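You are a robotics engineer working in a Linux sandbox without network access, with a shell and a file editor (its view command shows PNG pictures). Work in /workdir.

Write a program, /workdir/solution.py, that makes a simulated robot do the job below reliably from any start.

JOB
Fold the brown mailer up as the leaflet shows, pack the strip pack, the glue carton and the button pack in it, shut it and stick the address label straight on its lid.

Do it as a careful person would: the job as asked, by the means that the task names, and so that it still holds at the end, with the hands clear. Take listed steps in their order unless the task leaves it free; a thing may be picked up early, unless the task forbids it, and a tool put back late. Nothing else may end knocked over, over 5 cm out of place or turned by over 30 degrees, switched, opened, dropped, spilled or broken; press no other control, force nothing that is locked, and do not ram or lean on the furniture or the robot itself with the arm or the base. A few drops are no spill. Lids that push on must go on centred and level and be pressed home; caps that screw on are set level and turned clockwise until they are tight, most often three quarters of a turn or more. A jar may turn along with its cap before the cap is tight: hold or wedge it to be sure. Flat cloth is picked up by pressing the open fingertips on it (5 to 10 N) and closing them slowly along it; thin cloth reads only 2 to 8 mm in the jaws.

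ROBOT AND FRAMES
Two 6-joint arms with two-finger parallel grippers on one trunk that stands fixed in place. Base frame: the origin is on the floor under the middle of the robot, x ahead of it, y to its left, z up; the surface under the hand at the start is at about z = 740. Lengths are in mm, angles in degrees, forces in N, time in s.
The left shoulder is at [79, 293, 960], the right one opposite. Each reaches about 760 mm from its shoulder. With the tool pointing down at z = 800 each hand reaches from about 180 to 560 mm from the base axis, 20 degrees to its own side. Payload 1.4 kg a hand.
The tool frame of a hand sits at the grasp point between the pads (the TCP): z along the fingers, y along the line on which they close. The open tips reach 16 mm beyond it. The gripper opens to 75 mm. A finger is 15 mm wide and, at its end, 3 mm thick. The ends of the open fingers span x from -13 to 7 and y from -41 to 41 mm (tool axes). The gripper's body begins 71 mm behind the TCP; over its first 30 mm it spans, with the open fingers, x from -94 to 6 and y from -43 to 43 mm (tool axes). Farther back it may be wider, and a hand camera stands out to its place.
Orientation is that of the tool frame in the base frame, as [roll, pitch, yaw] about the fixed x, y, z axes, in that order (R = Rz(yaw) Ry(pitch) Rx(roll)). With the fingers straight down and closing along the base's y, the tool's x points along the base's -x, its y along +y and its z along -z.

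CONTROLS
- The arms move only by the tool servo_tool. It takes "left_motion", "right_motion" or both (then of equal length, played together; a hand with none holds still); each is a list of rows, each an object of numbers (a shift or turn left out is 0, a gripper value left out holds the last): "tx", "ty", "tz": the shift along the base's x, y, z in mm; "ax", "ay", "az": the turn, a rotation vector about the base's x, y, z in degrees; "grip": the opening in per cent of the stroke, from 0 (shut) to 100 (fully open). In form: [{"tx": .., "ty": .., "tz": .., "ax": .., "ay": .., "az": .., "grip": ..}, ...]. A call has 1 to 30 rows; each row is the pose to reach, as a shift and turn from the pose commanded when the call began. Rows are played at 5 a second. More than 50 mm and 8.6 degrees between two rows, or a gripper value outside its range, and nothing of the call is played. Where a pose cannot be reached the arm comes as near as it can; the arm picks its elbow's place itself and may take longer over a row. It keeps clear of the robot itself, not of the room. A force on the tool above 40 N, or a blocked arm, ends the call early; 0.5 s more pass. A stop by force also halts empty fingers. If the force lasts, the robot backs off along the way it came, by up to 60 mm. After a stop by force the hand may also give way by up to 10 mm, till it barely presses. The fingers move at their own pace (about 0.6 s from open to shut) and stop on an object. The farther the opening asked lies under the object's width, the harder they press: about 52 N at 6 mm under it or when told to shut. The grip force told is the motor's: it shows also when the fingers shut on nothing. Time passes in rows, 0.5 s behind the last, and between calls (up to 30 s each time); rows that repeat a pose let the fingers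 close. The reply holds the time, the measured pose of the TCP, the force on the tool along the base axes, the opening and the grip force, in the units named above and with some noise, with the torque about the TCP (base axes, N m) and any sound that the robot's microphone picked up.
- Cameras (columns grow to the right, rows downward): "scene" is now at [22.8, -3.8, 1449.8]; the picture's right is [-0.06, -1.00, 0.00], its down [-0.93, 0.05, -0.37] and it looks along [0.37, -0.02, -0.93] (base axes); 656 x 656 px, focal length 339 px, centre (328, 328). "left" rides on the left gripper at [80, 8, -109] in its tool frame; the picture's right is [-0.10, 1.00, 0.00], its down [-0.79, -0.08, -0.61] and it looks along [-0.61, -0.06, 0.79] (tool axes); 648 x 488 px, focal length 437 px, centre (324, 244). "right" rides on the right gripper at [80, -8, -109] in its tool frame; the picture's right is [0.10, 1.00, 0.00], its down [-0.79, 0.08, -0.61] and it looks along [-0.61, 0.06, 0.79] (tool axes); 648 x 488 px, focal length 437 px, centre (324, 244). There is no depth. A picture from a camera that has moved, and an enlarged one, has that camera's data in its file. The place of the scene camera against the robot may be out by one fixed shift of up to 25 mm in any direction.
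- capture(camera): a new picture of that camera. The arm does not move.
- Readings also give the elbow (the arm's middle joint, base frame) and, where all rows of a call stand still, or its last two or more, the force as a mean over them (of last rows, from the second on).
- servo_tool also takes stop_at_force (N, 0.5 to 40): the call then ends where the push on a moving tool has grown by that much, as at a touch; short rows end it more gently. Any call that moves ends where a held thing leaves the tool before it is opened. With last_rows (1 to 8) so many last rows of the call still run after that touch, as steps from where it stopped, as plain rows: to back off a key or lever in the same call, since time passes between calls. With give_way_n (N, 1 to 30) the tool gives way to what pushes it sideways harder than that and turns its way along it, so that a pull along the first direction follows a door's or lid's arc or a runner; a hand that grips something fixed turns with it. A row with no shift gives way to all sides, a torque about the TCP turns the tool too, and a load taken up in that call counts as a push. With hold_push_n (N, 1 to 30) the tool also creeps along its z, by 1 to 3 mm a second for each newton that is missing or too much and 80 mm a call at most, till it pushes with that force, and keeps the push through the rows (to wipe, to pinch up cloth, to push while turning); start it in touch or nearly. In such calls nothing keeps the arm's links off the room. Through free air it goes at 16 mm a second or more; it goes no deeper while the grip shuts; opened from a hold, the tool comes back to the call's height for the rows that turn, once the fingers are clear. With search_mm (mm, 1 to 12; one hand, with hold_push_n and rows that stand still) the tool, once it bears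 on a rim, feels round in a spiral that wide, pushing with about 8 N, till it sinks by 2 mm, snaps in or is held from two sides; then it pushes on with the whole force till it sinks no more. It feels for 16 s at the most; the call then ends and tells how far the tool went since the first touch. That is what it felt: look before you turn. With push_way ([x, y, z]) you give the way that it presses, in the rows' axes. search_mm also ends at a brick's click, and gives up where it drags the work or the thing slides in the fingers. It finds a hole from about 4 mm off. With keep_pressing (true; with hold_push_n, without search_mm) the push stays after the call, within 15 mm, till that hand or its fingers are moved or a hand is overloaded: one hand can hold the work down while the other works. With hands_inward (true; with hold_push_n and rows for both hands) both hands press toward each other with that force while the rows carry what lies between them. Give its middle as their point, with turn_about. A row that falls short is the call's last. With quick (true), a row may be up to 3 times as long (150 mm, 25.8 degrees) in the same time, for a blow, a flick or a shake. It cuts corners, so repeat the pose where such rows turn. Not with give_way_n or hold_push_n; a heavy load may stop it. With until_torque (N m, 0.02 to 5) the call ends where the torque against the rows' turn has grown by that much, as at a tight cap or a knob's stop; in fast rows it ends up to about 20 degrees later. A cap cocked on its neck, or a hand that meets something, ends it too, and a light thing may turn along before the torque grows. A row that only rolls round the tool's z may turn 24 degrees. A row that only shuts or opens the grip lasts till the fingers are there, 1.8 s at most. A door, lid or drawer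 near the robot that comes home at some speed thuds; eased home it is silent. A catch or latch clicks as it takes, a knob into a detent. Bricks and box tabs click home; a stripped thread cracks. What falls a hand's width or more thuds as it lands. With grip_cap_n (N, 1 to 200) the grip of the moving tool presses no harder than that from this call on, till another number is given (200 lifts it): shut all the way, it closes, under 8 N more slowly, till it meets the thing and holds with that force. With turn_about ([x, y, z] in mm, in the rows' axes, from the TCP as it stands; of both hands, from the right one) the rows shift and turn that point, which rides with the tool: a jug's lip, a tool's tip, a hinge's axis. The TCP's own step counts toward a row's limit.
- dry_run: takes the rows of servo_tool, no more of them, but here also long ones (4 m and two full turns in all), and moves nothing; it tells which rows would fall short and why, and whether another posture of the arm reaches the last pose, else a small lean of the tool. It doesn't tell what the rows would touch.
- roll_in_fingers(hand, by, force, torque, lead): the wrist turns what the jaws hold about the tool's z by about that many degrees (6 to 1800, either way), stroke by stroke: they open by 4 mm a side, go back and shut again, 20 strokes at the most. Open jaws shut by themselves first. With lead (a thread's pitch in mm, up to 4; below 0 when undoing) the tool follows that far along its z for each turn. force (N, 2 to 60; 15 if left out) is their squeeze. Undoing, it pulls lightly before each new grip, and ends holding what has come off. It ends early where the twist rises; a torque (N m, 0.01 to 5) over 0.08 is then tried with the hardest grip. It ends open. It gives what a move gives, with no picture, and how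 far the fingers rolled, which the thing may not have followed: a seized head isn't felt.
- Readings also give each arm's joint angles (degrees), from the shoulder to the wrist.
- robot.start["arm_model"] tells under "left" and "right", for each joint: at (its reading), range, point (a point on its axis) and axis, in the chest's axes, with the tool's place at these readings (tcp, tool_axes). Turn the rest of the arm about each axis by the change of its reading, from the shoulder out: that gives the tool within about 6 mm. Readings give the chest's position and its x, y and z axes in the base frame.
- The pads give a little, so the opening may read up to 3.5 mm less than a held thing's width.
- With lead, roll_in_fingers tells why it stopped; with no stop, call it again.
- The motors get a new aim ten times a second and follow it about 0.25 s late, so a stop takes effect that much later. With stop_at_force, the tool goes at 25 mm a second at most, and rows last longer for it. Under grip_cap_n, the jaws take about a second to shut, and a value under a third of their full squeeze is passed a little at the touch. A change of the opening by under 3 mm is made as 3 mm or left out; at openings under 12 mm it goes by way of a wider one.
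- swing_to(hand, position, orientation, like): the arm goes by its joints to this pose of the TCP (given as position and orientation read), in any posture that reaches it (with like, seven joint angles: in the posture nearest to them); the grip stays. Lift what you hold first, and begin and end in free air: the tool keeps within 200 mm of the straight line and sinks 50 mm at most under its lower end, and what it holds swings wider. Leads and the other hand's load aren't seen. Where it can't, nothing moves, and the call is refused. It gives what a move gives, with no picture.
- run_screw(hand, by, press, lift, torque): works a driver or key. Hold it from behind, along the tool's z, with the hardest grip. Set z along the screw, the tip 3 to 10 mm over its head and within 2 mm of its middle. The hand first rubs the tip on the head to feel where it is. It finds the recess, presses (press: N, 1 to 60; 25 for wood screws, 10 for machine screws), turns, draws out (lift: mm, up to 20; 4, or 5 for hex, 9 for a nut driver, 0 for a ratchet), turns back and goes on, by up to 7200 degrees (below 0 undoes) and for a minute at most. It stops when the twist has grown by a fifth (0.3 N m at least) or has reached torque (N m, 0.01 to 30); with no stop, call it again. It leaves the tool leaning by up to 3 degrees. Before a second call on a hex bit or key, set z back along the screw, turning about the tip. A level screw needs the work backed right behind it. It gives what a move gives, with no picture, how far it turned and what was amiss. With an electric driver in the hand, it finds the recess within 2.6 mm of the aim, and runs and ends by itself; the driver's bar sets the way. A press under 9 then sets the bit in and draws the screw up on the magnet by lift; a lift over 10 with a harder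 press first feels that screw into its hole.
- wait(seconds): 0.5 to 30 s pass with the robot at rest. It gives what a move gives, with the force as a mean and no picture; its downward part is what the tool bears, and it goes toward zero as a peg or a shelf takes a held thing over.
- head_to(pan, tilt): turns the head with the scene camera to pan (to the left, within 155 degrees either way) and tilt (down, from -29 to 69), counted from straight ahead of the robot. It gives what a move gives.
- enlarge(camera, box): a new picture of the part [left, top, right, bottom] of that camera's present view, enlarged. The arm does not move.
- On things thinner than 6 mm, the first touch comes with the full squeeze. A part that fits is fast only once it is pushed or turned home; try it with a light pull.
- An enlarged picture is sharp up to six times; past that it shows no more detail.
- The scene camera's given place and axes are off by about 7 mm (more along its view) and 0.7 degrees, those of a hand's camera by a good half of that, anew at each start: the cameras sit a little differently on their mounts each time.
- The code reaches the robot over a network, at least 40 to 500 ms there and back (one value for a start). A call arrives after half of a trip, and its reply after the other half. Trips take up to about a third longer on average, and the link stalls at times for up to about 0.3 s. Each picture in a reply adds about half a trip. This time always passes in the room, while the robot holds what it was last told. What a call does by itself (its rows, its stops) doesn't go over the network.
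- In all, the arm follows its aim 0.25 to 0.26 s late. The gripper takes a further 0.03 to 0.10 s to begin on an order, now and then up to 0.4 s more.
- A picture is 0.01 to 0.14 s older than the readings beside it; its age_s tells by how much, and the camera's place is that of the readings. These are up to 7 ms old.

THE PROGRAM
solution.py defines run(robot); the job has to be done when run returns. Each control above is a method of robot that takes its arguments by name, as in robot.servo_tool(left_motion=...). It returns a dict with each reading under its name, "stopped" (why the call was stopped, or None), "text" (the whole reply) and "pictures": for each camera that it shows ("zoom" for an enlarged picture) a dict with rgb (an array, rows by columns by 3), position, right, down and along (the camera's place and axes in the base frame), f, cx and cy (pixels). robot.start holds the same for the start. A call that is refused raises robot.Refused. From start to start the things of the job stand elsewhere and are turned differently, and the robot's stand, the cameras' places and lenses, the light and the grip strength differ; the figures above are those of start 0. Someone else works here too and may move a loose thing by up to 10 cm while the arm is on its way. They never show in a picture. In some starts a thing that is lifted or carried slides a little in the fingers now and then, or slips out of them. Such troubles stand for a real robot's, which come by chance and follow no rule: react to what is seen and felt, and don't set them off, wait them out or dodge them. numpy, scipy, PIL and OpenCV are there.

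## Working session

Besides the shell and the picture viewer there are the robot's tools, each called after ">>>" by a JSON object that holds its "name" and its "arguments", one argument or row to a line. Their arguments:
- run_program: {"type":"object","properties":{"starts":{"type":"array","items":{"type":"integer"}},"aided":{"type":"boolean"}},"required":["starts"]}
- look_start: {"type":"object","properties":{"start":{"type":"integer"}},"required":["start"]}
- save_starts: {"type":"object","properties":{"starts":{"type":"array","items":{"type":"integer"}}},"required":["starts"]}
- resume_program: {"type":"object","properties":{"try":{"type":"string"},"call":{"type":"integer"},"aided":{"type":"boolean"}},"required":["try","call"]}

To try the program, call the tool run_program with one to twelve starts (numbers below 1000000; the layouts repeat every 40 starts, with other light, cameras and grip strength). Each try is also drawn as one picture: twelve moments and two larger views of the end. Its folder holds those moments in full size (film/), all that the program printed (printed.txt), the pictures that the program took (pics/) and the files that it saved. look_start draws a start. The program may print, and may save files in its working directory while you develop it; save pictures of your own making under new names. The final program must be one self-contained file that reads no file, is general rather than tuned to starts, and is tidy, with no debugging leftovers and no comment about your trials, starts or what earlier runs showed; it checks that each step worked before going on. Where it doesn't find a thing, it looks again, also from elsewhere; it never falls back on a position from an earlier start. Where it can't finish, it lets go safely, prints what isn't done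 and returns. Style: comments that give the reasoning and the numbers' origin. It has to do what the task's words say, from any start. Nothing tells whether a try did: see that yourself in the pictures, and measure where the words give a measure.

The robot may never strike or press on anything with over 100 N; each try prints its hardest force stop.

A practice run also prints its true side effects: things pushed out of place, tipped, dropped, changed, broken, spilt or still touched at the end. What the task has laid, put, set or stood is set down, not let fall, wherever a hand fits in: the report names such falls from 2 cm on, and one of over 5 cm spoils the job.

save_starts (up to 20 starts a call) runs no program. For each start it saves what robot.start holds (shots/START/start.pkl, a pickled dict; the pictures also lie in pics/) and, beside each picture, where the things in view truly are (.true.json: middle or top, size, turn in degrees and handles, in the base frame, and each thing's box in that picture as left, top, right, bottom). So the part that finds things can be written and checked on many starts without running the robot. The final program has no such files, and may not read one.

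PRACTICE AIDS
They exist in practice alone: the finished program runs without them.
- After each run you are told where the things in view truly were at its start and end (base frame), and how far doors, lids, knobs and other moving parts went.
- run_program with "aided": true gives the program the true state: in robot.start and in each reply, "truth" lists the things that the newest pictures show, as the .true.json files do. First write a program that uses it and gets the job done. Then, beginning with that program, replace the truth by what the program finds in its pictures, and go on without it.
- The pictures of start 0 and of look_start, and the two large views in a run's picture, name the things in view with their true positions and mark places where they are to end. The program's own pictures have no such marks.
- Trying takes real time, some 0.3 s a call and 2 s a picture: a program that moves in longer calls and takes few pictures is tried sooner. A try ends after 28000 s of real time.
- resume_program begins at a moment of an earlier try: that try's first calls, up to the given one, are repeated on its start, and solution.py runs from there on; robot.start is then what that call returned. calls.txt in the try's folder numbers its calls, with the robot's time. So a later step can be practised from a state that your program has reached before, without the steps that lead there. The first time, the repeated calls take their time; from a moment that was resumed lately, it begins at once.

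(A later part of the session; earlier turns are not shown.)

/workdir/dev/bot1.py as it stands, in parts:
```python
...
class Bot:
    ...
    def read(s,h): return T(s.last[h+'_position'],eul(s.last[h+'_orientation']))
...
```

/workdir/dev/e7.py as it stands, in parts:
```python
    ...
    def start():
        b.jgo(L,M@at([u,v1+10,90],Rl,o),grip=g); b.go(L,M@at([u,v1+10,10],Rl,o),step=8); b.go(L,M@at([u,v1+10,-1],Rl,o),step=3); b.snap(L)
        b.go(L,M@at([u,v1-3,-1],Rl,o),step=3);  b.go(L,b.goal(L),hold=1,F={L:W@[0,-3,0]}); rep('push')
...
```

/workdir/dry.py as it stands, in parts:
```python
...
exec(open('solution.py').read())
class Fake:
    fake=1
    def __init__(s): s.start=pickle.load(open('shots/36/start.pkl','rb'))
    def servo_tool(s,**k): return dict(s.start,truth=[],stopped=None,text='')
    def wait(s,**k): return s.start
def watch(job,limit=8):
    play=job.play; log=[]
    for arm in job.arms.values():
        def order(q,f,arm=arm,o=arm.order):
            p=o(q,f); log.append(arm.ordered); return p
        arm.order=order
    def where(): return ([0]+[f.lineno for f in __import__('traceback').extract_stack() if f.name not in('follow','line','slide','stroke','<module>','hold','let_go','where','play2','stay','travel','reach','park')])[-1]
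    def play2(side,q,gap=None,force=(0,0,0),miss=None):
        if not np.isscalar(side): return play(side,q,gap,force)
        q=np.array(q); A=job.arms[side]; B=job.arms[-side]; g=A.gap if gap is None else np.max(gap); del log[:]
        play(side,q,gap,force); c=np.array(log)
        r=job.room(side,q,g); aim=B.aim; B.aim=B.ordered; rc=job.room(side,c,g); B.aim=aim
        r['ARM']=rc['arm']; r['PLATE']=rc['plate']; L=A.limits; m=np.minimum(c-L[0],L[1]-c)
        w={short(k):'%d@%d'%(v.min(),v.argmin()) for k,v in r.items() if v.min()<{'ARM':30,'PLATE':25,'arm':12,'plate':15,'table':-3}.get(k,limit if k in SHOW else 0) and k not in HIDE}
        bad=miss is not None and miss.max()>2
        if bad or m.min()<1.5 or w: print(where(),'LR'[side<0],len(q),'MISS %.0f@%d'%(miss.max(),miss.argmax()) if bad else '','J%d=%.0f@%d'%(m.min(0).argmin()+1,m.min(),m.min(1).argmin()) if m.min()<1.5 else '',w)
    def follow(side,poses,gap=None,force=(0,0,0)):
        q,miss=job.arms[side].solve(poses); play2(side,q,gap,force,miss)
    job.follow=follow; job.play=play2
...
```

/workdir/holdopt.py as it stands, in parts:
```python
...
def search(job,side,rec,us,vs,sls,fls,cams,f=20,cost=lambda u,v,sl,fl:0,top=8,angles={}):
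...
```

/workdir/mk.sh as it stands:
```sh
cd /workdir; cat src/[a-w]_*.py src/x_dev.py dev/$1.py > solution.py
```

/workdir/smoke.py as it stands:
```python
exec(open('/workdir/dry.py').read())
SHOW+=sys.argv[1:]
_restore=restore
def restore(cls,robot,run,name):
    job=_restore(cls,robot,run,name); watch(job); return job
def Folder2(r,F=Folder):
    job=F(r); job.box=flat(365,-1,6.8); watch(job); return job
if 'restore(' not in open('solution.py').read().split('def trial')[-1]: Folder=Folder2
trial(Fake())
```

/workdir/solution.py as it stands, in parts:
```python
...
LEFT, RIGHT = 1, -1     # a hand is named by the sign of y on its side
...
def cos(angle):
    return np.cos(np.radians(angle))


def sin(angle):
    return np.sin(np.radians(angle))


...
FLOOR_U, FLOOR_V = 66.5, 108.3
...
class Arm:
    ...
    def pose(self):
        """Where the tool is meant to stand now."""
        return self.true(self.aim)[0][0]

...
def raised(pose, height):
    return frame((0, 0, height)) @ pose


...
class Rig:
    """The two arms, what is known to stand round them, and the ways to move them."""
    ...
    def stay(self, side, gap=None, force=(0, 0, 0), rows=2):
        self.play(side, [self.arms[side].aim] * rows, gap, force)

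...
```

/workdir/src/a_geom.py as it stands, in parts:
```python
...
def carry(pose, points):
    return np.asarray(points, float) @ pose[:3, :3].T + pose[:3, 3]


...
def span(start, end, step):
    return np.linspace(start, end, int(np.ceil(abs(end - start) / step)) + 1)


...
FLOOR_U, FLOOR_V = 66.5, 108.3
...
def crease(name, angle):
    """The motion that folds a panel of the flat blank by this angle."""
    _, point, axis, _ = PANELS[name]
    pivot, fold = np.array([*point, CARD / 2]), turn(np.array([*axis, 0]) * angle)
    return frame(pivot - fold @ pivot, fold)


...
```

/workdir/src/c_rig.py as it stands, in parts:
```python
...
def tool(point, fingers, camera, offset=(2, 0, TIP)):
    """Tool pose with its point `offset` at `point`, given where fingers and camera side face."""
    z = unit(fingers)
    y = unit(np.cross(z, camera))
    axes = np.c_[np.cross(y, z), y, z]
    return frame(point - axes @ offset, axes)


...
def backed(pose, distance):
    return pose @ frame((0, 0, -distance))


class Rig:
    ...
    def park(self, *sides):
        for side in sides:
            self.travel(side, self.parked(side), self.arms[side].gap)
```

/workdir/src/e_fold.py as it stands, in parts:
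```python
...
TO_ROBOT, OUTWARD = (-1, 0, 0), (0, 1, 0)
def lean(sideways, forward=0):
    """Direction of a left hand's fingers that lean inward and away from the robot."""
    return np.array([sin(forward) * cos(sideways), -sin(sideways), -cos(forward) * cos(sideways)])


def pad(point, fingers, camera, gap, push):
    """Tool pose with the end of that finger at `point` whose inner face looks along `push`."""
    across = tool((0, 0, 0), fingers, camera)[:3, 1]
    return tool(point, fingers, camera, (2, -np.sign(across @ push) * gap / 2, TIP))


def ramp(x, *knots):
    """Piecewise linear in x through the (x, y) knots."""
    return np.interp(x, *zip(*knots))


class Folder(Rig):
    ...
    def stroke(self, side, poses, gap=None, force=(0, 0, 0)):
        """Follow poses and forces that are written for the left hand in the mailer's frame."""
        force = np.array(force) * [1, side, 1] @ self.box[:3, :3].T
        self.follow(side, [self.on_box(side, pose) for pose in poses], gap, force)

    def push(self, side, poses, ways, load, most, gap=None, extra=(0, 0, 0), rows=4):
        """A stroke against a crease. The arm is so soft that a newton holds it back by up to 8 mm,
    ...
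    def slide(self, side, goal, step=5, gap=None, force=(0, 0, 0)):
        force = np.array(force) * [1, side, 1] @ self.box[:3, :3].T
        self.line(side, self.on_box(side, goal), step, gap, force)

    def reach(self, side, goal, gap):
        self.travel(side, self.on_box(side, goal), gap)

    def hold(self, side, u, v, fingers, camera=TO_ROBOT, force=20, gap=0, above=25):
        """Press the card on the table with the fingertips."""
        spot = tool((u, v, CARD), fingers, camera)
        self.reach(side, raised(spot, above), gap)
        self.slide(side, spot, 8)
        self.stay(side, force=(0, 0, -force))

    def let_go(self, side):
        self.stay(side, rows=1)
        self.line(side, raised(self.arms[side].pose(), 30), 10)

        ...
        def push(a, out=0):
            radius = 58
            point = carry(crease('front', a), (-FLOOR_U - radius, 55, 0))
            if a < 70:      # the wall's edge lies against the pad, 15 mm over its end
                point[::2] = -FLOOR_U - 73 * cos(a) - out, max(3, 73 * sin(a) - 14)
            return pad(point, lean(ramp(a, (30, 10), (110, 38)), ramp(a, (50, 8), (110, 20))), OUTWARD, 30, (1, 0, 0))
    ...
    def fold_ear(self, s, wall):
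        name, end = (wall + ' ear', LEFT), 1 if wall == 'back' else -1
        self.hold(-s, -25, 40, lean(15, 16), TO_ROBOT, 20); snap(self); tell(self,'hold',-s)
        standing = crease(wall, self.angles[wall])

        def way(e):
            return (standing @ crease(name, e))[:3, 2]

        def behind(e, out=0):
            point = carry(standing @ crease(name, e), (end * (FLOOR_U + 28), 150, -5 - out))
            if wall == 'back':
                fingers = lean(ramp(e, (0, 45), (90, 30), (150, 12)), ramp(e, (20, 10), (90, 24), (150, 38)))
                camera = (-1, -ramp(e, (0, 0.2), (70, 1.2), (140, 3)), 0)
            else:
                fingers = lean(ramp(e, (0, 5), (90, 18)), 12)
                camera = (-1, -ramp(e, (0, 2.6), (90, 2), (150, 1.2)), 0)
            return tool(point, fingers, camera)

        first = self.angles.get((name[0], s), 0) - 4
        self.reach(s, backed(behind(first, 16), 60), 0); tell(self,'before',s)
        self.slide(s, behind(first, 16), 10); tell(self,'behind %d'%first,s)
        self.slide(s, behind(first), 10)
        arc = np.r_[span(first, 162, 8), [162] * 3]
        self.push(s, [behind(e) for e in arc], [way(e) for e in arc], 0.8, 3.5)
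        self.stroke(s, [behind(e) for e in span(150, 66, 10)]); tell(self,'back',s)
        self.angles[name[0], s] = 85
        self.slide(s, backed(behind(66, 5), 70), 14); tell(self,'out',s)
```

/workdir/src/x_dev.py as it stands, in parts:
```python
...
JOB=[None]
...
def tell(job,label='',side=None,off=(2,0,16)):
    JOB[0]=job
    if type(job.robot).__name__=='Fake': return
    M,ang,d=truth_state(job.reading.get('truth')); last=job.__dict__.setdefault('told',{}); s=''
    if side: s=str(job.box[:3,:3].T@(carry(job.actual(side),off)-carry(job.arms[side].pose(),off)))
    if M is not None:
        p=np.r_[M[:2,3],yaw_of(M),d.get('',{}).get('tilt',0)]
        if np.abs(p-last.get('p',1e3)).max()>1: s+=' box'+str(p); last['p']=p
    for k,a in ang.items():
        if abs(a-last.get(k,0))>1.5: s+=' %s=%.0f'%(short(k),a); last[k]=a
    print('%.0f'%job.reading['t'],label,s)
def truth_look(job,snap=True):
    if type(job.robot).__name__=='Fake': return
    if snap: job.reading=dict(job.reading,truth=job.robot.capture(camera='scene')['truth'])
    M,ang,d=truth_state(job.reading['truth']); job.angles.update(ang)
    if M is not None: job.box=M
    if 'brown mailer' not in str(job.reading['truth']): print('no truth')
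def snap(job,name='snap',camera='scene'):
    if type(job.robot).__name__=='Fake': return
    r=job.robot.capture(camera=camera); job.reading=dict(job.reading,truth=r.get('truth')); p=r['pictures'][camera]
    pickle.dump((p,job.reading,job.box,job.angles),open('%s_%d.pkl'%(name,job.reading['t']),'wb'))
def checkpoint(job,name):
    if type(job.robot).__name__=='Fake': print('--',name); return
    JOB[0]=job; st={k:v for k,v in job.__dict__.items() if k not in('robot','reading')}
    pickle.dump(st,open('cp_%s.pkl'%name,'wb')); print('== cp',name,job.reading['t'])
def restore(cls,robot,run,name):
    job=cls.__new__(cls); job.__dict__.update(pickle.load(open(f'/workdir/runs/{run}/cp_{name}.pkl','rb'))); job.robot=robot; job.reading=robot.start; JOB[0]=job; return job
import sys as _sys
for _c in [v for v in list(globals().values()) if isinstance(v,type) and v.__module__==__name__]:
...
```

View /workdir/v/m.png

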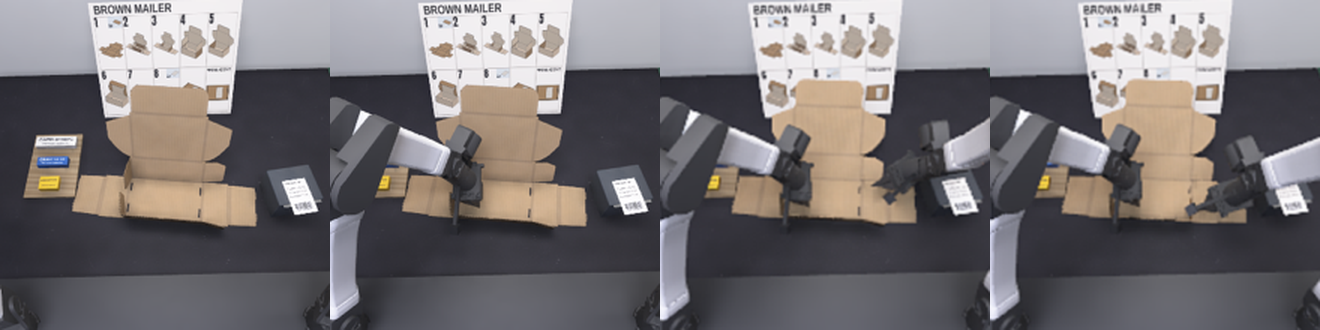

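```bash
cd /workdir
grep capture runs/039_start36/calls.txt | tail -5; python3 - <<'E'
s=open('src/x_dev.py').read()
s=s.replace("    for k,a in ang.items():\n","    job.angles.update(ang)\n    for k,a in ang.items():\n")
open('src/x_dev.py','w').write(s)
s=open('src/e_fold.py').read()
s=s.replace("behind(first, 16)","behind(first, 22 if wall == 'back' else 14)")
s=s.rstrip('\n')+'''

    def straighten(self, s, wall):
        """Folding the ears has drawn the wall outward: push it upright, where the ears stop it."""
        def behind(a, out=0):
            if wall == 'front':
                point = carry(crease(wall, a), (-FLOOR_U - 52, 75, -5 - out))
                return tool(point, lean(15, 12), (-0.4, -1, 0))
            point = carry(crease(wall, a), (FLOOR_U + 52, 92, -5 - out))
            return tool(point, lean(62, 10), (-1, -0.2, 0))

        first = self.angles[wall] - 5
        self.reach(s, backed(behind(first, 15), 60), 0); tell(self,'before',s)
        self.slide(s, behind(first, 15), 10)
        arc = np.r_[span(first, 100, 6), [100] * 2]
        self.push(s, [behind(a) for a in arc], [crease(wall, a)[:3, 2] for a in arc], 1.5, 4)
        self.slide(s, behind(75, 8), 8); tell(self,'back',s)
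        self.slide(s, backed(behind(75, 12), 70), 14); tell(self,'out',s)
'''
open('src/e_fold.py','w').write(s)
E
cat > dev/f1.py <<'E'
def trial(robot):
    job=restore(Folder,robot,'039_start36','ear2'); job.told={}; job.angles.update(back=70,front=71)
    job.fold_ear(-1,'back'); job.fold_ear(-1,'front'); job.straighten(-1,'front'); job.straighten(-1,'back'); job.let_go(1); job.park(-1,1); truth_look(job); tell(job,'end'); checkpoint(job,'ear4')
E
sh mk.sh f1; python3 smoke.py lid tuck back | grep -v floor | tail -12
```

```text
138 309.7 s capture
156 350.6 s capture
160 358.5 s capture
176 386.6 s capture
193 423.5 s capture
464 R 3   {'front': '-3@1', 'Rfe': '-4@0'}
464 R 3   {'front': '-1@0', 'Rfe': '-3@2'}
464 R 3   {'Rfe': '-4@0'}
640 R 4   {'front': '-3@2', 'Rfe': '-4@0'}
641 R 5   {'front': '0@0'}
637 R 7   {'Rwin': '-8@5'}
464 R 3   {'back': '-2@1', 'lid': '6@1', 'Rbe': '-2@2', 'Rwin': '-8@0'}
464 R 3   {'back': '-2@1', 'Rbe': '-3@2', 'Rwin': '-14@0'}
464 R 3   {'back': '3@0', 'Rbe': '-3@0', 'Rwin': '-4@0'}
640 R 4   {'back': '-1@1', 'lid': '6@3', 'Rbe': '-3@0', 'Rwin': '-14@1'}
641 R 5   {'back': '0@0', 'Rwin': '-4@0'}
-- ear4
```

```bash
cd /workdir && python3 - <<'E'
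s=open('src/e_fold.py').read()
s=s.replace("""(FLOOR_U + 52, 92, -5 - out))
            return tool(point, lean(62, 10), (-1, -0.2, 0))""","""(FLOOR_U + 100, 115, -5 - out))
            return tool(point, lean(68, 14), (-1, 0, 0))""").replace("arc], 1.5, 4)","arc], 1, 3)")
open('src/e_fold.py','w').write(s)
E
sh mk.sh f1; python3 smoke.py lid tuck back | grep -v floor | tail -6
```

```text
464 R 3   {'Rwin': '-8@1'}
464 R 3   {'Rwin': '-7@1'}
464 R 3   {'Rwin': '0@0'}
640 R 7   {'Rwin': '-8@6'}
641 R 5   {'Rwin': '-4@0'}
-- ear4
```

>>> {"name": "resume_program", "arguments": {
  "try": "039_start36",
  "call": 156,
  "aided": true
}}

```text
start 36: the program ran to its end; ended at 412 s after 33 calls; force stops 0; side effects: ml box is still touched; picture: runs/040_start36/film.png
truly, at the start (base frame, mm): brown mailer middle [365.0, -1.0, 741.0], turned -83.0 degrees; strip pack middle [617.0, 342.0, 757.0], turned -90.0 degrees; brown mailer inside top [369.0, 0.0, 743.0], turned -83.0 degrees; glue carton middle [542.0, 343.0, 757.0], turned -90.0 degrees; button pack middle [467.0, 343.0, 757.0], turned -90.0 degrees; address label middle [374.0, -343.0, 815.0], turned -82.0 degrees; brown mailer right front ear middle [280.0, -147.0, 741.0], turned to -0.0 degrees (shut 90.0, open 0.0); brown mailer right outer wall middle [382.0, -145.0, 741.0], turned to 0.0 degrees (shut 90.0, open 0.0); brown mailer front wall middle [263.0, -13.0, 741.0], turned to 0.0 degrees (shut 90.0, open 0.0); brown mailer right wall top middle [387.0, -184.0, 741.0], turned to 0.0 degrees (shut 90.0, open 0.0); brown mailer right inner wall middle [391.0, -223.0, 741.0], turned to 0.0 degrees (shut 90.0, open 0.0); brown mailer right back ear middle [482.0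, -123.0, 741.0], turned to 0.0 degrees (shut 90.0, open 0.0); brown mailer back wall middle [467.0, 11.0, 741.0], turned to -0.0 degrees (shut 90.0, open 0.0); brown mailer left front ear middle [248.0, 121.0, 741.0], turned to -0.0 degrees (shut 90.0, open 0.0); label feeder middle [406.0, -338.0, 777.0], turned -82.0 degrees; brown mailer left outer wall middle [348.0, 143.0, 741.0], turned to 0.0 degrees (shut 90.0, open 0.0)
truly, at the end (base frame, mm): brown mailer middle [412.0, 8.0, 741.0], turned -97.0 degrees; brown mailer inside top [416.0, 8.0, 743.0], turned -97.0 degrees; glue carton middle [542.0, 343.0, 757.0], turned -90.0 degrees; button pack middle [467.0, 343.0, 757.0], turned -90.0 degrees; brown mailer front wall middle [333.0, 17.0, 775.0], turned to 69.2 degrees (shut 90.0, open 0.0); brown mailer left front ear middle [374.0, 123.0, 785.0], turned to 80.6 degrees (shut 90.0, open 0.0); brown mailer right front ear middle [350.0, -91.0, 785.0], turned to 87.9 degrees (shut 90.0, open 0.0); brown mailer left outer wall middle [429.0, 152.0, 742.0], turned to 0.0 degrees (shut 90.0, open 0.0); brown mailer left back ear middle [477.0, 110.0, 786.0], turned to 82.8 degrees (shut 90.0, open 0.0); brown mailer back wall middle [492.0, -1.0, 775.0], turned to 67.3 degrees (shut 90.0, open 0.0); brown mailer left wall top middle [434.0, 192.0, 742.0], turned to 0.3 degrees (shut 90.0, open 0.0); brown mailer right back ear middle [452.0, -105.0, 786.0], turned to 85.3 degrees (shut 90.0, open 0.0); brown mailer right outer wall middle [395.0, -136.0, 741.0], turned to 0.0 degrees (shut 90.0, open 0.0); brown mailer left inner wall middle [438.0, 231.0, 742.0], turned to -0.0 degrees (shut 90.0, open 0.0); brown mailer lid middle [531.0, -6.0, 869.0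], turned to 0.2 degrees (shut 90.0, open 0.0); brown mailer right wall top middle [391.0, -175.0, 742.0], turned to 0.4 degrees (shut 90.0, open 0.0)
truly, parts that move: brown mailer right front ear turns from 90 (shut) to 0 (open) degrees: -0 at the start, -9.1 to 161 on the way, 87.9 at the end; brown mailer right outer wall turns from 90 (shut) to 0 (open) degrees: 0 at the start, 0 to 0 on the way, 0 at the end; brown mailer front wall turns from 90 (shut) to 0 (open) degrees: 0 at the start, 0 to 87.2 on the way, 69.2 at the end; brown mailer right wall top turns from 90 (shut) to 0 (open) degrees: 0 at the start, 0 to 0.4 on the way, 0.4 at the end; brown mailer right inner wall turns from 90 (shut) to 0 (open) degrees: 0 at the start, 0 to 0 on the way, -0 at the end; brown mailer right back ear turns from 90 (shut) to 0 (open) degrees: 0 at the start, -12.9 to 157 on the way, 85.3 at the end; brown mailer back wall turns from 90 (shut) to 0 (open) degrees: -0 at the start, -0 to 90.4 on the way, 67.3 at the end; brown mailer left front ear turns from 90 (shut) to 0 (open) degrees: -0 at the start, -0 to 96.4 on the way, 80.6 at the end
358 hold [-8.3  2.9 -3.7] box[412.2   8.4  -6.6   0. ] front=71 Lfe=81 Lbe=83 back=70 Rfe=-9
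362 before [-6.  -1.9 -5.2] Rbe=-13
364 behind -16 [-2.6  3.   1.4]
367 load 0.1 [-7.3  0.2 -5.7] Rbe=10 back=82
369 load 0.6 [-0.9 -3.9 -6.9] Rbe=24
370 load 0.9 [ 0.4 -1.6 -1.5] Rbe=51 back=90
372 load 1.1 [-5.6 -0.2 -5.1] Rbe=98
373 load 1.2 [-3.1  1.3 -2.1] Rbe=129 back=73
375 load 1.5 [-1.2 -2.4 -2.1] Rbe=155 back=67
376 load 1.2 [ 1.6 -1.2 -0. ] Rbe=157
379 back [ 3.7 -1.6  0.2] Rbe=85
381 out [ 1.2  0.1 -1.4]
386 hold [-5.3  2.8 -3.6]
391 before [-6.1 -4.9 -4.1]
393 behind -13 [-4.5 -4.8 -4.2]
396 load 0.7 [ 2.1 -0.6 -1.5] Rfe=10 front=82
397 load 1.0 [-1.2 -3.3 -4.4] Rfe=27 front=87
399 load 1.9 [-5.5 -4.3 -5. ] Rfe=59
401 load 1.8 [-4.7 -1.  -3.1] Rfe=104 front=79
402 load 1.0 [-4.7  1.  -2.7] Rfe=138 front=70
404 load 0.5 [-4.2 -0.8 -3.1] Rfe=161
405 load 0.1 [-3.3 -1.2 -3.3]
408 back [-3.2  0.  -1.5] Rfe=88
410 out [1.5 1.1 2.3]
412 before [-4.7 -0.9 -1.1]
FAILED Failed('the right arm cannot reach its work') [702, 637, 472, 363, 356]
```

```bash
cd /workdir
python3 - <<'E'
s=open('src/x_dev.py').read()
s=s.replace("import sys as _sys",'''STATES={}
def keep(job):
    JOB[0]=job
    if 't' in job.reading: STATES[job.reading['t']]=pickle.dumps({k:v for k,v in job.__dict__.items() if k not in('robot','reading')})
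def _play(self,*a,_p=Rig.play,**k):
    keep(self)
    try: return _p(self,*a,**k)
    finally:
        keep(self)
        for l in self.reading.get('text','').split('\\n'):
            if re.search('sound|heard|click|thud',l): print('  !!',self.reading['t'],l)
Rig.play=_play
def back(robot,run,t=None,cls=None):
    import glob
    S=pickle.load(open(glob.glob('/workdir/runs/%s*/states.pkl'%run)[0],'rb')); t=robot.start['t'] if type(robot).__name__!='Fake' else t or max(S)
    k=min(S,key=lambda x:abs(x-t)); assert abs(k-t)<.7,(k,t)
    cls=cls or Folder; job=cls.__new__(cls); job.__dict__.update(pickle.loads(S[k])); job.robot=robot; job.reading=robot.start; job.told={}; JOB[0]=job; return job
import sys as _sys''')
s+='''    if JOB[0]: keep(JOB[0])
    pickle.dump(STATES,open('states.pkl','wb'))
'''
open('src/x_dev.py','w').write(s)
s=open('smoke.py').read()
s=s.replace("def Folder2","_back=back\ndef back(*a,**k):\n    job=_back(*a,**k); watch(job); return job\ndef Folder2").replace("if 'restore(' not in open('solution.py').read().split('def trial')[-1]","if not re.search(r'restore\\(|back\\(robot',open('solution.py').read().split('def trial')[-1])")
open('smoke.py','w').write(s)
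s=open('dry.py').read()
s=s.replace("def watch(job,limit=8):\n","def watch(job,limit=8):\n    job.actual=lambda s:job.arms[s].pose()\n").replace("JOB[0]=job","JOB[0]=job")
s=s.replace("class Fake:","keep=lambda job:None\nclass Fake:")
open('dry.py','w').write(s)
s=open('src/e_fold.py').read()
s=s.replace("return tool(point, lean(15, 12), (-0.4, -1, 0))","return tool(point, lean(15, 12), (-0.7, -1, 0))")
s=s.rstrip('\n')+'''

    def lift_chain(self, s):
        radius, gap = 150, 40

        def at(a, out=0, up=0):
            point = (0, FLOOR_V + radius * cos(a) + out, radius * sin(a) + up)
            return pad(point, lean(8 - 0.6 * a, 8 + a / 4), TO_ROBOT, gap, (0, -1, 0))

        self.reach(s, at(0, 10, 25), gap)
        self.slide(s, at(0, 8), 6)
        self.stay(s, force=(0, 0, -2), rows=1)
        self.stroke(s, [at(0, 0, -1)] * 3, force=[(0, -2 * k, -2) for k in (1, 2, 3)]); tell(self,'push',s)
        for part in np.array_split(span(0, 46, 2)[1:], 2):
            self.stroke(s, [at(a) for a in part],
                        force=[6 * np.array([0, -cos(a), -sin(a)]) + min(a / 12, 1) * np.array([0, -sin(a), cos(a)]) for a in part]); tell(self,'up %d'%part[-1],s)
        back = span(46, 16, 4)
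        self.stroke(s, [at(a) for a in back], force=[(0, -2 * cos(a), -2 * sin(a)) for a in back])
        self.slide(s, at(16, 14), 8); tell(self,'off',s)
        self.slide(s, at(16, 14, 40), 10)

    def roll(self, s):
        outer, top, inner = (('outer', LEFT), ('top', LEFT), ('inner', LEFT))

        def at(v, z, gap, forward=22):
            return pad((-5, v, z), lean(0, forward), TO_ROBOT, gap, (0, 1, 0))

        def raising(a, gap, out=0):
            return at(FLOOR_V + 150 * cos(a) + 7 + out, 150 * sin(a) - 18, gap, ramp(a, (15, 10), (70, 22)))

        self.reach(s, raised(raising(12, 0, 12), 50), 0)
        self.slide(s, raising(12, 0, 12), 10); tell(self,'beside',s)
        arc = span(12, 90, 4)
        gaps = ramp(arc, (45, 0), (88, 75))
        self.stroke(s, [raising(a, gap) for a, gap in zip(arc, gaps)], gaps, [(0, -ramp(a, (12, 0), (40, 1.3)), 0) for a in arc]); tell(self,'raised',s)
        folds = [crease(outer, 90) @ crease(top, t) @ crease(inner, i) for t, i in
                 [(t, 0) for t in span(8, 90, 8)] + [(90, i) for i in (7, 14, 21, 28)]]
        self.push(s, [at(*carry(fold, (0, 237, -1))[1:], 75) for fold in folds], [fold[:3, 2] for fold in folds], 2.5, 5)
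        spots = [carry(crease(outer, 90) @ crease(top, 90) @ crease(inner, i), (0, 237, 0))[1:] for i in span(34, 90, 5)]
        gaps = [111 - v + ramp(k, (0, 15), (4, 0), (10, 0), (12, -3)) for k, (v, z) in enumerate(spots)]
        for part in np.array_split(np.arange(len(spots)), 3):
            self.stroke(s, [at(*spots[k], gaps[k]) for k in part], [gaps[k] for k in part], (0, -2, -3)); tell(self,'gap %.0f'%self.reading[self.arms[s].name+'_finger_gap'],s)
        self.stay(s, force=(0, -2, -10), rows=5); tell(self,'pressed',s); snap(self,'roll',self.arms[s].name)
        self.stay(s, gap=30, rows=4); tell(self,'open',s)
        self.slide(s, backed(at(90, 25, 30), 80), 12); tell(self,'out',s)
'''
open('src/e_fold.py','w').write(s)
E
cat > dev/f1.py <<'E'
def trial(robot):
    job=restore(Folder,robot,'039_start36','ear2'); job.told={}; job.angles.update(back=70,front=71)
    job.fold_ear(-1,'back'); job.fold_ear(-1,'front'); job.straighten(-1,'front'); job.straighten(-1,'back'); checkpoint(job,'straight'); job.let_go(1); job.park(-1,1); truth_look(job); tell(job,'end')
    job.hold(-1, -25, 40, lean(15, 16), TO_ROBOT, 20); snap(job); checkpoint(job,'held')
    job.lift_chain(1); checkpoint(job,'lifted'); job.roll(1); job.let_go(-1); job.park(1,-1); truth_look(job); tell(job,'end')
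E
sh mk.sh f1; python3 smoke.py lid tuck back | grep -v floor | sed -n '/straight/,$p'
```

```text
-- straight
-- held
-- lifted
683 L 5   {'Lfe': '-1@0'}
```

>>> {"name": "resume_program", "arguments": {
  "try": "039_start36",
  "call": 156,
  "aided": true
}}

```text
start 36: the program ran to its end; ended at 520 s after 84 calls; force stops 0; side effects: none; picture: runs/041_start36/film.png
truly, at the start (base frame, mm): brown mailer middle [365.0, -1.0, 741.0], turned -83.0 degrees; strip pack middle [617.0, 342.0, 757.0], turned -90.0 degrees; brown mailer inside top [369.0, 0.0, 743.0], turned -83.0 degrees; glue carton middle [542.0, 343.0, 757.0], turned -90.0 degrees; button pack middle [467.0, 343.0, 757.0], turned -90.0 degrees; address label middle [374.0, -343.0, 815.0], turned -82.0 degrees; brown mailer right front ear middle [280.0, -147.0, 741.0], turned to -0.0 degrees (shut 90.0, open 0.0); brown mailer right outer wall middle [382.0, -145.0, 741.0], turned to 0.0 degrees (shut 90.0, open 0.0); brown mailer front wall middle [263.0, -13.0, 741.0], turned to 0.0 degrees (shut 90.0, open 0.0); brown mailer right wall top middle [387.0, -184.0, 741.0], turned to 0.0 degrees (shut 90.0, open 0.0); brown mailer right inner wall middle [391.0, -223.0, 741.0], turned to 0.0 degrees (shut 90.0, open 0.0); brown mailer right back ear middle [482.0, -123.0, 741.0], turned to 0.0 degrees (shut 90.0, open 0.0); brown mailer back wall middle [467.0, 11.0, 741.0], turned to -0.0 degrees (shut 90.0, open 0.0); brown mailer left front ear middle [248.0, 121.0, 741.0], turned to -0.0 degrees (shut 90.0, open 0.0); label feeder middle [406.0, -338.0, 777.0], turned -82.0 degrees; brown mailer left outer wall middle [348.0, 143.0, 741.0], turned to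 0.0 degrees (shut 90.0, open 0.0)
truly, at the end (base frame, mm): brown mailer middle [412.0, 8.0, 741.0], turned -97.0 degrees; strip pack middle [617.0, 342.0, 757.0], turned -90.0 degrees; brown mailer inside top [416.0, 7.0, 743.0], turned -97.0 degrees; glue carton middle [542.0, 342.0, 757.0], turned -90.0 degrees; button pack middle [467.0, 342.0, 757.0], turned -90.0 degrees; address label middle [374.0, -343.0, 815.0], turned -82.0 degrees; label feeder middle [406.0, -338.0, 777.0], turned -82.0 degrees; brown mailer right inner wall middle [386.0, -215.0, 742.0], turned to -0.0 degrees (shut 90.0, open 0.0); brown mailer left inner wall middle [438.0, 230.0, 742.0], turned to -0.0 degrees (shut 90.0, open 0.0); brown mailer right wall top middle [391.0, -176.0, 742.0], turned to 0.3 degrees (shut 90.0, open 0.0); brown mailer left wall top middle [434.0, 191.0, 742.0], turned to 0.2 degrees (shut 90.0, open 0.0); order picking board middle [542.0, 342.0, 744.0], turned -90.0 degrees; brown mailer right lid wing middle [475.0, -125.0, 880.0], turned to 1.4 degrees (shut 90.0, open 0.0); brown mailer left front ear middle [383.0, 119.0, 781.0], turned to 85.4 degrees (shut 90.0, open 0.0); brown mailer left outer wall middle [429.0, 152.0, 742.0], turned to 0.0 degrees (shut 90.0, open 0.0); brown mailer right outer wall middle [395.0, -137.0, 742.0], turned to 0.0 degrees (shut 90.0, open 0.0)
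truly, parts that move: brown mailer right front ear turns from 90 (shut) to 0 (open) degrees: -0 at the start, -9.1 to 160.2 on the way, 86.3 at the end; brown mailer right outer wall turns from 90 (shut) to 0 (open) degrees: 0 at the start, 0 to 0 on the way, 0 at the end; brown mailer front wall turns from 90 (shut) to 0 (open) degrees: 0 at the start, 0 to 92 on the way, 81.6 at the end; brown mailer right wall top turns from 90 (shut) to 0 (open) degrees: 0 at the start, 0 to 0.4 on the way, 0.3 at the end; brown mailer right inner wall turns from 90 (shut) to 0 (open) degrees: 0 at the start, 0 to 0 on the way, -0 at the end; brown mailer right back ear turns from 90 (shut) to 0 (open) degrees: 0 at the start, -12.8 to 156.2 on the way, 85.1 at the end; brown mailer back wall turns from 90 (shut) to 0 (open) degrees: -0 at the start, -0 to 92 on the way, 85.8 at the end; brown mailer left front ear turns from 90 (shut) to 0 (open) degrees: -0 at the start, -0 to 98 on the way, 85.4 at the end
358 hold [-8.3  2.9 -3.7] box[412.2   8.4  -6.6   0. ] front=71 Lfe=81 Lbe=83 back=70 Rfe=-9
362 before [-5.2 -1.7 -4.5] Rbe=-13
364 behind -16 [-1.3  2.1  2.1]
367 load 0.2 [-6.2  0.8 -5.2] Rbe=10 back=81
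369 load 0.6 [-1.9 -3.4 -7.2] Rbe=25
370 load 1.2 [ 2.8 -2.4 -1.7] Rbe=49 back=90
372 load 1.0 [-3.9  1.3 -3.4] Rbe=99 back=86
374 load 1.0 [-2.8  1.2 -2.2] Rbe=129 back=73
375 load 1.1 [-0.2 -0.8 -0.3] Rbe=156 back=67
376 load 1.2 [-0.2 -0.7 -0.8]
379 back [ 1.2 -1.2 -0.9] Rbe=85
381 out [ 1.6  0.5 -0.9]
386 hold [-5.4  2.4 -4. ]
391 before [-5.7 -4.9 -3.9]
393 behind -13 [-5.3 -3.3 -3.4]
396 load 0.7 [ 2.1 -1.5 -2.3] Rfe=10 front=83
398 load 1.1 [-1.5 -3.5 -4.6] Rfe=27 front=87
399 load 1.8 [-4.3 -3.9 -4. ] Rfe=61 front=85
401 load 1.5 [-4.8 -0.  -3.4] Rfe=106 front=78
402 load 1.1 [-2.7  0.9 -1.5] Rfe=137 front=70
404 load 0.6 [-3.6  0.1 -1.8] Rfe=160
405 load 0.2 [-3.5  0.2 -1.9]
408 back [-4.1 -0.2 -1.4] Rfe=87
410 out [1.1 1.2 2.4]
412 before [-4.2 -0.5 -0.7]
416 load 1.0 [-0.  -1.3 -1.9] front=92
417 load 2.6 [-13.7  -2.   -3.5]
419 load 3.0 [-18.1  -3.2  -3.3]
420 back [-2.1 -2.2 -1.4] front=83
422 out [3.4 3.9 3.2]
431 before [-5.5  1.8 -9.5]
434 load 0.0 [ -8.7  -0.8 -16.3] back=82
436 load 0.6 [ 3.7 -2.3 -8.1] Rwin=7 back=90
437 load 1.9 [ 9.2 -2.6 -7. ] Rwin=10 back=92
439 back [-0.9  0.6 -1.2] Rwin=1 back=86
441 out [ 1.9 -2.2 -5.5]
== cp straight 441.1
453 end 
== cp held 462.4
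470 push [-1.6  3.8  9.2]
473 up 24 [ -2.9 -32.5  -6.5]
476 up 46 [ -1.  -29.4 -12.9]
480 off [-0.2 -4.8 -0.8]
== cp lifted 481.3
485 beside [-2.7 -2.5 -0.4]
490 raised [ 0.  -4.9  0.8]
492 load 0.8 [-3.5 -9.1 -3.3]
493 load 0.9 [-1.7  0.3  0.3]
495 load 0.1 [-5.3  2.9 -3. ]
496 load 0.0 [-3.4  1.3 -1.2]
498 gap 40 [-6.6 -5.9 -6.6] Lfe=89
500 gap 27 [-7.1 -9.8 -4.9] Lfe=96
501 gap 8 [-9.9 -8.5 -9. ] Lfe=98
503 pressed [-19.1  -4.6 -19.6] Lfe=94
505 open [-16.6   0.5 -19.4] Lfe=85
507 out [-2.9 -0.  -2.9]
519 end
```

```bash
cd /workdir
grep -B1 -A1 " 462\." runs/041_start36/calls.txt; python3 - <<'E'
s=open('src/e_fold.py').read()
s=s.replace("def lift_chain(self, s):","def lift_chain(self, s, u=0):").replace("point = (0, FLOOR_V + radius * cos(a) + out, radius * sin(a) + up)","point = (u, FLOOR_V + radius * cos(a) + out, radius * sin(a) + up)").replace("radius, gap = 150, 40","radius, gap = 152, 40")
open('src/e_fold.py','w').write(s)
E
cat > dev/f1.py <<'E'
def trial(robot):
    job=back(robot,'041',462.4); snap(job)
    job.lift_chain(1,-38); checkpoint(job,'lifted'); job.roll(1); job.let_go(-1); job.park(1,-1); truth_look(job); tell(job,'end')
E
sh mk.sh f1; python3 smoke.py lid tuck back | grep -v floor
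```

```text
210 460.8 s servo_tool
211 462.4 s servo_tool
212 462.7 s capture
213 465.5 s servo_tool
-- lifted
682 L 4   {'Lfe': '-5@0'}
682 L 4   {'Lfe': '-5@0', 'Lbe': '0@0'}
683 L 5   {'Lfe': '-7@0', 'Lbe': '-2@0'}
```

>>> {"name": "resume_program", "arguments": {
  "try": "041_start36",
  "call": 211,
  "aided": true
}}

```text
start 36: the program ran to its end; ended at 520 s after 29 calls; force stops 0; side effects: none; picture: runs/042_start36/film.png
truly, at the start (base frame, mm): brown mailer middle [365.0, -1.0, 741.0], turned -83.0 degrees; strip pack middle [617.0, 342.0, 757.0], turned -90.0 degrees; brown mailer inside top [369.0, 0.0, 743.0], turned -83.0 degrees; glue carton middle [542.0, 343.0, 757.0], turned -90.0 degrees; button pack middle [467.0, 343.0, 757.0], turned -90.0 degrees; address label middle [374.0, -343.0, 815.0], turned -82.0 degrees; brown mailer right front ear middle [280.0, -147.0, 741.0], turned to -0.0 degrees (shut 90.0, open 0.0); brown mailer right outer wall middle [382.0, -145.0, 741.0], turned to 0.0 degrees (shut 90.0, open 0.0); brown mailer front wall middle [263.0, -13.0, 741.0], turned to 0.0 degrees (shut 90.0, open 0.0); brown mailer right wall top middle [387.0, -184.0, 741.0], turned to 0.0 degrees (shut 90.0, open 0.0); brown mailer right inner wall middle [391.0, -223.0, 741.0], turned to 0.0 degrees (shut 90.0, open 0.0); brown mailer right back ear middle [482.0, -123.0, 741.0], turned to 0.0 degrees (shut 90.0, open 0.0); brown mailer back wall middle [467.0, 11.0, 741.0], turned to -0.0 degrees (shut 90.0, open 0.0); brown mailer left front ear middle [248.0, 121.0, 741.0], turned to -0.0 degrees (shut 90.0, open 0.0); label feeder middle [406.0, -338.0, 777.0], turned -82.0 degrees; brown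 mailer left outer wall middle [348.0, 143.0, 741.0], turned to 0.0 degrees (shut 90.0, open 0.0)
truly, at the end (base frame, mm): brown mailer middle [412.0, 7.0, 741.0], turned -97.0 degrees; strip pack middle [617.0, 342.0, 757.0], turned -90.0 degrees; brown mailer inside top [416.0, 7.0, 743.0], turned -97.0 degrees; glue carton middle [542.0, 343.0, 757.0], turned -90.0 degrees; button pack middle [467.0, 343.0, 757.0], turned -90.0 degrees; address label middle [374.0, -343.0, 815.0], turned -82.0 degrees; label feeder middle [406.0, -338.0, 777.0], turned -82.0 degrees; brown mailer right inner wall middle [386.0, -215.0, 742.0], turned to -0.0 degrees (shut 90.0, open 0.0); brown mailer left inner wall middle [438.0, 230.0, 745.0], turned to -1.6 degrees (shut 90.0, open 0.0); brown mailer right wall top middle [391.0, -176.0, 742.0], turned to 0.3 degrees (shut 90.0, open 0.0); brown mailer left wall top middle [433.0, 191.0, 742.0], turned to 6.1 degrees (shut 90.0, open 0.0); order picking board middle [542.0, 343.0, 744.0], turned -90.0 degrees; brown mailer right lid wing middle [475.0, -125.0, 880.0], turned to 1.4 degrees (shut 90.0, open 0.0); brown mailer left front ear middle [383.0, 119.0, 781.0], turned to 85.4 degrees (shut 90.0, open 0.0); brown mailer left outer wall middle [429.0, 151.0, 742.0], turned to 0.0 degrees (shut 90.0, open 0.0); brown mailer right outer wall middle [396.0, -137.0, 742.0], turned to 0.0 degrees (shut 90.0, open 0.0)
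truly, parts that move: brown mailer right front ear turns from 90 (shut) to 0 (open) degrees: -0 at the start, -9.1 to 160.2 on the way, 86.5 at the end; brown mailer right outer wall turns from 90 (shut) to 0 (open) degrees: 0 at the start, 0 to 0 on the way, 0 at the end; brown mailer front wall turns from 90 (shut) to 0 (open) degrees: 0 at the start, 0 to 92 on the way, 81.6 at the end; brown mailer right wall top turns from 90 (shut) to 0 (open) degrees: 0 at the start, 0 to 0.4 on the way, 0.3 at the end; brown mailer right inner wall turns from 90 (shut) to 0 (open) degrees: 0 at the start, 0 to 0 on the way, -0 at the end; brown mailer right back ear turns from 90 (shut) to 0 (open) degrees: 0 at the start, -12.8 to 156.2 on the way, 85.1 at the end; brown mailer back wall turns from 90 (shut) to 0 (open) degrees: -0 at the start, -0 to 92 on the way, 85.8 at the end; brown mailer left front ear turns from 90 (shut) to 0 (open) degrees: -0 at the start, -0 to 98.4 on the way, 85.4 at the end
470 push [-3.3  4.8  0.3] box[412.4   7.6  -6.6   0. ] Rfe=87 front=82 Rbe=85 back=86 Lfe=80
473 up 24 [-4.1 -6.1 -2.5] Linn=15 Ltop=16 Lout=8
476 up 46 [  0.6 -27.9 -10.6] Ltop=6 Lout=0 Lbe=83 Linn=-2
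480 off [-0.9 -6.5 -1.5]
== cp lifted 481.6
485 beside [-2.3 -1.  -0.2]
490 raised [ 0.5 -5.2  0.3]
492 load 0.7 [-3.7 -9.7 -2.9]
494 load 0.9 [-1.7  0.3  0.3]
495 load 0.1 [-4.7  3.  -2.9]
497 load 0.0 [-3.4  0.7 -0.5]
499 gap 40 [-9.8 -2.5 -9.2] Lfe=86
500 gap 27 [ -7.2 -10.4  -4.8] Lfe=96
502 gap 8 [-8.6 -9.5 -7.3] Lfe=98
504 pressed [-20.3  -4.7 -20.1] Lfe=94
506 open [-17.2   1.  -19.9] Lfe=85
508 out [-1.1  0.5 -1.5]
520 end
```

```bash
cd /workdir && python3 - <<'E'
s=open('src/e_fold.py').read()
i=s.index("    def lift_chain"); j=s.index("    def roll(")
t=s[i:j]
t=t.replace("lean(8 - 0.6 * a, 8 + a / 4)","lean(8 - 1.1 * a, 8 + a / 4)").replace("(0, -2 * k, -2)","(0, -1.2 * k, -2)").replace("span(0, 46, 2)[1:], 2)","span(0, 40, 2)[1:], 4)").replace("[6 * np.array","[3 * np.array").replace("span(46, 16, 4)","span(40, 16, 4)").replace("-2 * cos(a), -2 * sin(a)","-1.5 * cos(a), -1.5 * sin(a)")
s=s[:i]+t+s[j:]
open('src/e_fold.py','w').write(s)
E
cat > dev/f1.py <<'E'
def trial(robot):
    job=back(robot,'041',462.4); snap(job)
    job.lift_chain(1,-38); checkpoint(job,'lifted')
    if job.angles['outer',1]<5 and type(robot).__name__!='Fake': return
    job.roll(1); job.let_go(-1); job.park(1,-1); truth_look(job); tell(job,'end')
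E
sh mk.sh f1; python3 smoke.py lid tuck back | grep -v floor
```

```text
-- lifted
682 L 4   {'Lfe': '-5@0'}
682 L 4   {'Lfe': '-5@0', 'Lbe': '0@0'}
683 L 5   {'Lfe': '-7@0', 'Lbe': '-2@0'}
```

>>> {"name": "resume_program", "arguments": {
  "try": "041_start36",
  "call": 211,
  "aided": true
}}

```text
start 36: the program ran to its end; ended at 482 s after 12 calls; force stops 0; side effects: ml box is still touched; ml box right front ear is still touched; picture: runs/043_start36/film.png
truly, at the start (base frame, mm): brown mailer middle [365.0, -1.0, 741.0], turned -83.0 degrees; strip pack middle [617.0, 342.0, 757.0], turned -90.0 degrees; brown mailer inside top [369.0, 0.0, 743.0], turned -83.0 degrees; glue carton middle [542.0, 343.0, 757.0], turned -90.0 degrees; button pack middle [467.0, 343.0, 757.0], turned -90.0 degrees; address label middle [374.0, -343.0, 815.0], turned -82.0 degrees; brown mailer right front ear middle [280.0, -147.0, 741.0], turned to -0.0 degrees (shut 90.0, open 0.0); brown mailer right outer wall middle [382.0, -145.0, 741.0], turned to 0.0 degrees (shut 90.0, open 0.0); brown mailer front wall middle [263.0, -13.0, 741.0], turned to 0.0 degrees (shut 90.0, open 0.0); brown mailer right wall top middle [387.0, -184.0, 741.0], turned to 0.0 degrees (shut 90.0, open 0.0); brown mailer right inner wall middle [391.0, -223.0, 741.0], turned to 0.0 degrees (shut 90.0, open 0.0); brown mailer right back ear middle [482.0, -123.0, 741.0], turned to 0.0 degrees (shut 90.0, open 0.0); brown mailer back wall middle [467.0, 11.0, 741.0], turned to -0.0 degrees (shut 90.0, open 0.0); brown mailer left front ear middle [248.0, 121.0, 741.0], turned to -0.0 degrees (shut 90.0, open 0.0); label feeder middle [406.0, -338.0, 777.0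], turned -82.0 degrees; brown mailer left outer wall middle [348.0, 143.0, 741.0], turned to 0.0 degrees (shut 90.0, open 0.0)
truly, at the end (base frame, mm): brown mailer middle [412.0, 8.0, 741.0], turned -97.0 degrees; strip pack middle [617.0, 342.0, 757.0], turned -90.0 degrees; brown mailer inside top [416.0, 7.0, 743.0], turned -97.0 degrees; glue carton middle [542.0, 343.0, 757.0], turned -90.0 degrees; button pack middle [467.0, 343.0, 757.0], turned -90.0 degrees; address label middle [374.0, -343.0, 815.0], turned -82.0 degrees; brown mailer right front ear middle [359.0, -93.0, 780.0], turned to 86.9 degrees (shut 90.0, open 0.0); brown mailer front wall middle [341.0, 16.0, 777.0], turned to 82.3 degrees (shut 90.0, open 0.0); brown mailer right back ear middle [439.0, -104.0, 779.0], turned to 85.1 degrees (shut 90.0, open 0.0); brown mailer left inner wall middle [438.0, 230.0, 742.0], turned to -0.4 degrees (shut 90.0, open 0.0); brown mailer right outer wall middle [396.0, -136.0, 741.0], turned to 0.0 degrees (shut 90.0, open 0.0); brown mailer back wall middle [481.0, 0.0, 778.0], turned to 85.8 degrees (shut 90.0, open 0.0); brown mailer left wall top middle [434.0, 191.0, 742.0], turned to -0.6 degrees (shut 90.0, open 0.0); brown mailer left outer wall middle [429.0, 152.0, 742.0], turned to 0.5 degrees (shut 90.0, open 0.0); brown mailer right wall top middle [391.0, -176.0, 742.0], turned to 0.3 degrees (shut 90.0, open 0.0); brown mailer left front ear middle [384.0, 122.0, 780.0], turned to 80.5 degrees (shut 90.0, open 0.0)
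truly, parts that move: brown mailer right front ear turns from 90 (shut) to 0 (open) degrees: -0 at the start, -0 to 87.2 on the way, 86.9 at the end; brown mailer right outer wall turns from 90 (shut) to 0 (open) degrees: 0 at the start, 0 to 0 on the way, 0 at the end; brown mailer front wall turns from 90 (shut) to 0 (open) degrees: 0 at the start, 0 to 82.3 on the way, 82.3 at the end; brown mailer right wall top turns from 90 (shut) to 0 (open) degrees: 0 at the start, 0 to 0.3 on the way, 0.3 at the end; brown mailer right inner wall turns from 90 (shut) to 0 (open) degrees: 0 at the start, 0 to 0 on the way, 0 at the end; brown mailer right back ear turns from 90 (shut) to 0 (open) degrees: 0 at the start, 0 to 85.2 on the way, 85.1 at the end; brown mailer back wall turns from 90 (shut) to 0 (open) degrees: -0 at the start, -0 to 85.8 on the way, 85.8 at the end; brown mailer left front ear turns from 90 (shut) to 0 (open) degrees: -0 at the start, -0 to 80.5 on the way, 80.5 at the end
470 push [-2.2  5.1  0.4] box[412.4   7.6  -6.6   0. ] Rfe=87 front=82 Rbe=85 back=86 Lfe=80
472 up 10 [-4.6 -0.9 -3.5] Linn=3 Ltop=4 Lout=5
474 up 20 [-3.1 -1.5 -2.7] Linn=8 Ltop=9 Lout=10
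475 up 30 [-4.1 -2.7 -3.6] Linn=12 Ltop=13 Lout=16 Lbe=83
477 up 40 [  4.3 -16.2  -8.8] Ltop=-1 Linn=-0 Lout=0
480 off [-2.6 -4.8 -4.6]
== cp lifted 482.1
```

```bash
cd /workdir
python3 - <<'E'
s=open('src/e_fold.py').read()
i=s.index("    def lift_chain"); j=s.index("    def roll(")
s=s[:i]+'''    def lift_chain(self, s, u=0):
        hinge, radius, gap = 185, 75.5, 40

        def at(a, out=0, up=0):
            point = (u, hinge + radius * cos(a) + out, radius * sin(a) + up + ramp(a, (0, 0), (20, 8), (50, 0)))
            return pad(point, lean(8 - 0.7 * a, 8 + a / 6), TO_ROBOT, gap, (0, -1, 0))

        self.reach(s, at(0, 10, 25), gap)
        self.slide(s, at(0, 8), 6)
        self.stay(s, force=(0, 0, -2), rows=1)
        self.stroke(s, [at(0, 0, -1)] * 3, force=[(0, -2 * k, -2) for k in (1, 2, 3)]); tell(self,'push',s)
        for part in np.array_split(span(0, 66, 3)[1:], 4):
            self.stroke(s, [at(a) for a in part],
                        force=[6 * np.array([0, -cos(a), -sin(a)]) + 1.6 * min(a / 15, 1) * np.array([0, -sin(a), cos(a)]) for a in part]); tell(self,'up %d'%part[-1],s)
        back = span(66, 24, 6)
        self.stroke(s, [at(a) for a in back], force=[(0, -1.5 * cos(a), -1.5 * sin(a)) for a in back])
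        self.slide(s, at(24, 14), 8); tell(self,'off',s)
        self.slide(s, at(24, 14, 40), 10)

'''+s[j:]
s=s.replace('''            return at(FLOOR_V + 150 * cos(a) + 7 + out, 150 * sin(a) - 18, gap, ramp(a, (15, 10), (70, 22)))
''','''            curl = ramp(a, (0, 8), (25, 20))
            fold = crease(outer, max(a, 0)) @ crease(top, curl) @ crease(inner, curl)
            _, v, z = carry(fold, (0, 258, 0))
            return at(v + 7 + out, max(6, z - 18), gap, ramp(a, (0, 10), (60, 22)))
''')
i=s.index("        self.reach(s, raised(raising(12, 0, 12), 50), 0)"); j=s.index("        self.push(s, [at(*carry(fold")
s=s[:i]+'''        self.reach(s, raised(raising(0, 0, 14), 50), 0)
        self.slide(s, raising(0, 0, 14), 10); tell(self,'beside',s)
        for arc in np.array_split(np.r_[0, 0, span(0, 64, 4)], 3):
            gaps = ramp(arc, (28, 0), (64, 75))
            self.stroke(s, [raising(a, gap) for a, gap in zip(arc, gaps)], gaps, [(0, -ramp(a, (0, 1), (15, 2), (60, 1.4)), 0) for a in arc]); tell(self,'raised',s)
        folds = [crease(outer, o) @ crease(top, t) @ crease(inner, i) for o, t, i in
                 [(o, 20, 20) for o in span(68, 90, 4.5)] + [(90, t, 20) for t in span(28, 90, 8)] + [(90, 90, 28)]]
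'''+s[j:]
s=s.replace("[fold[:3, 2] for fold in folds], 2.5, 5)","[fold[:3, 2] for fold in folds], 1.6, 5)")
open('src/e_fold.py','w').write(s)
E
sed -i "s/job.angles\['outer',1\]<5/job.angles['top',1]<4/" dev/f1.py; sh mk.sh f1; python3 smoke.py lid tuck back | grep -v floor
```

```text
-- lifted
685 L 4   {'Lfe': '-5@0'}
685 L 4   {'Lfe': '-5@0', 'Lbe': '0@0'}
686 L 5   {'Lfe': '-7@0', 'Lbe': '-2@0'}
```

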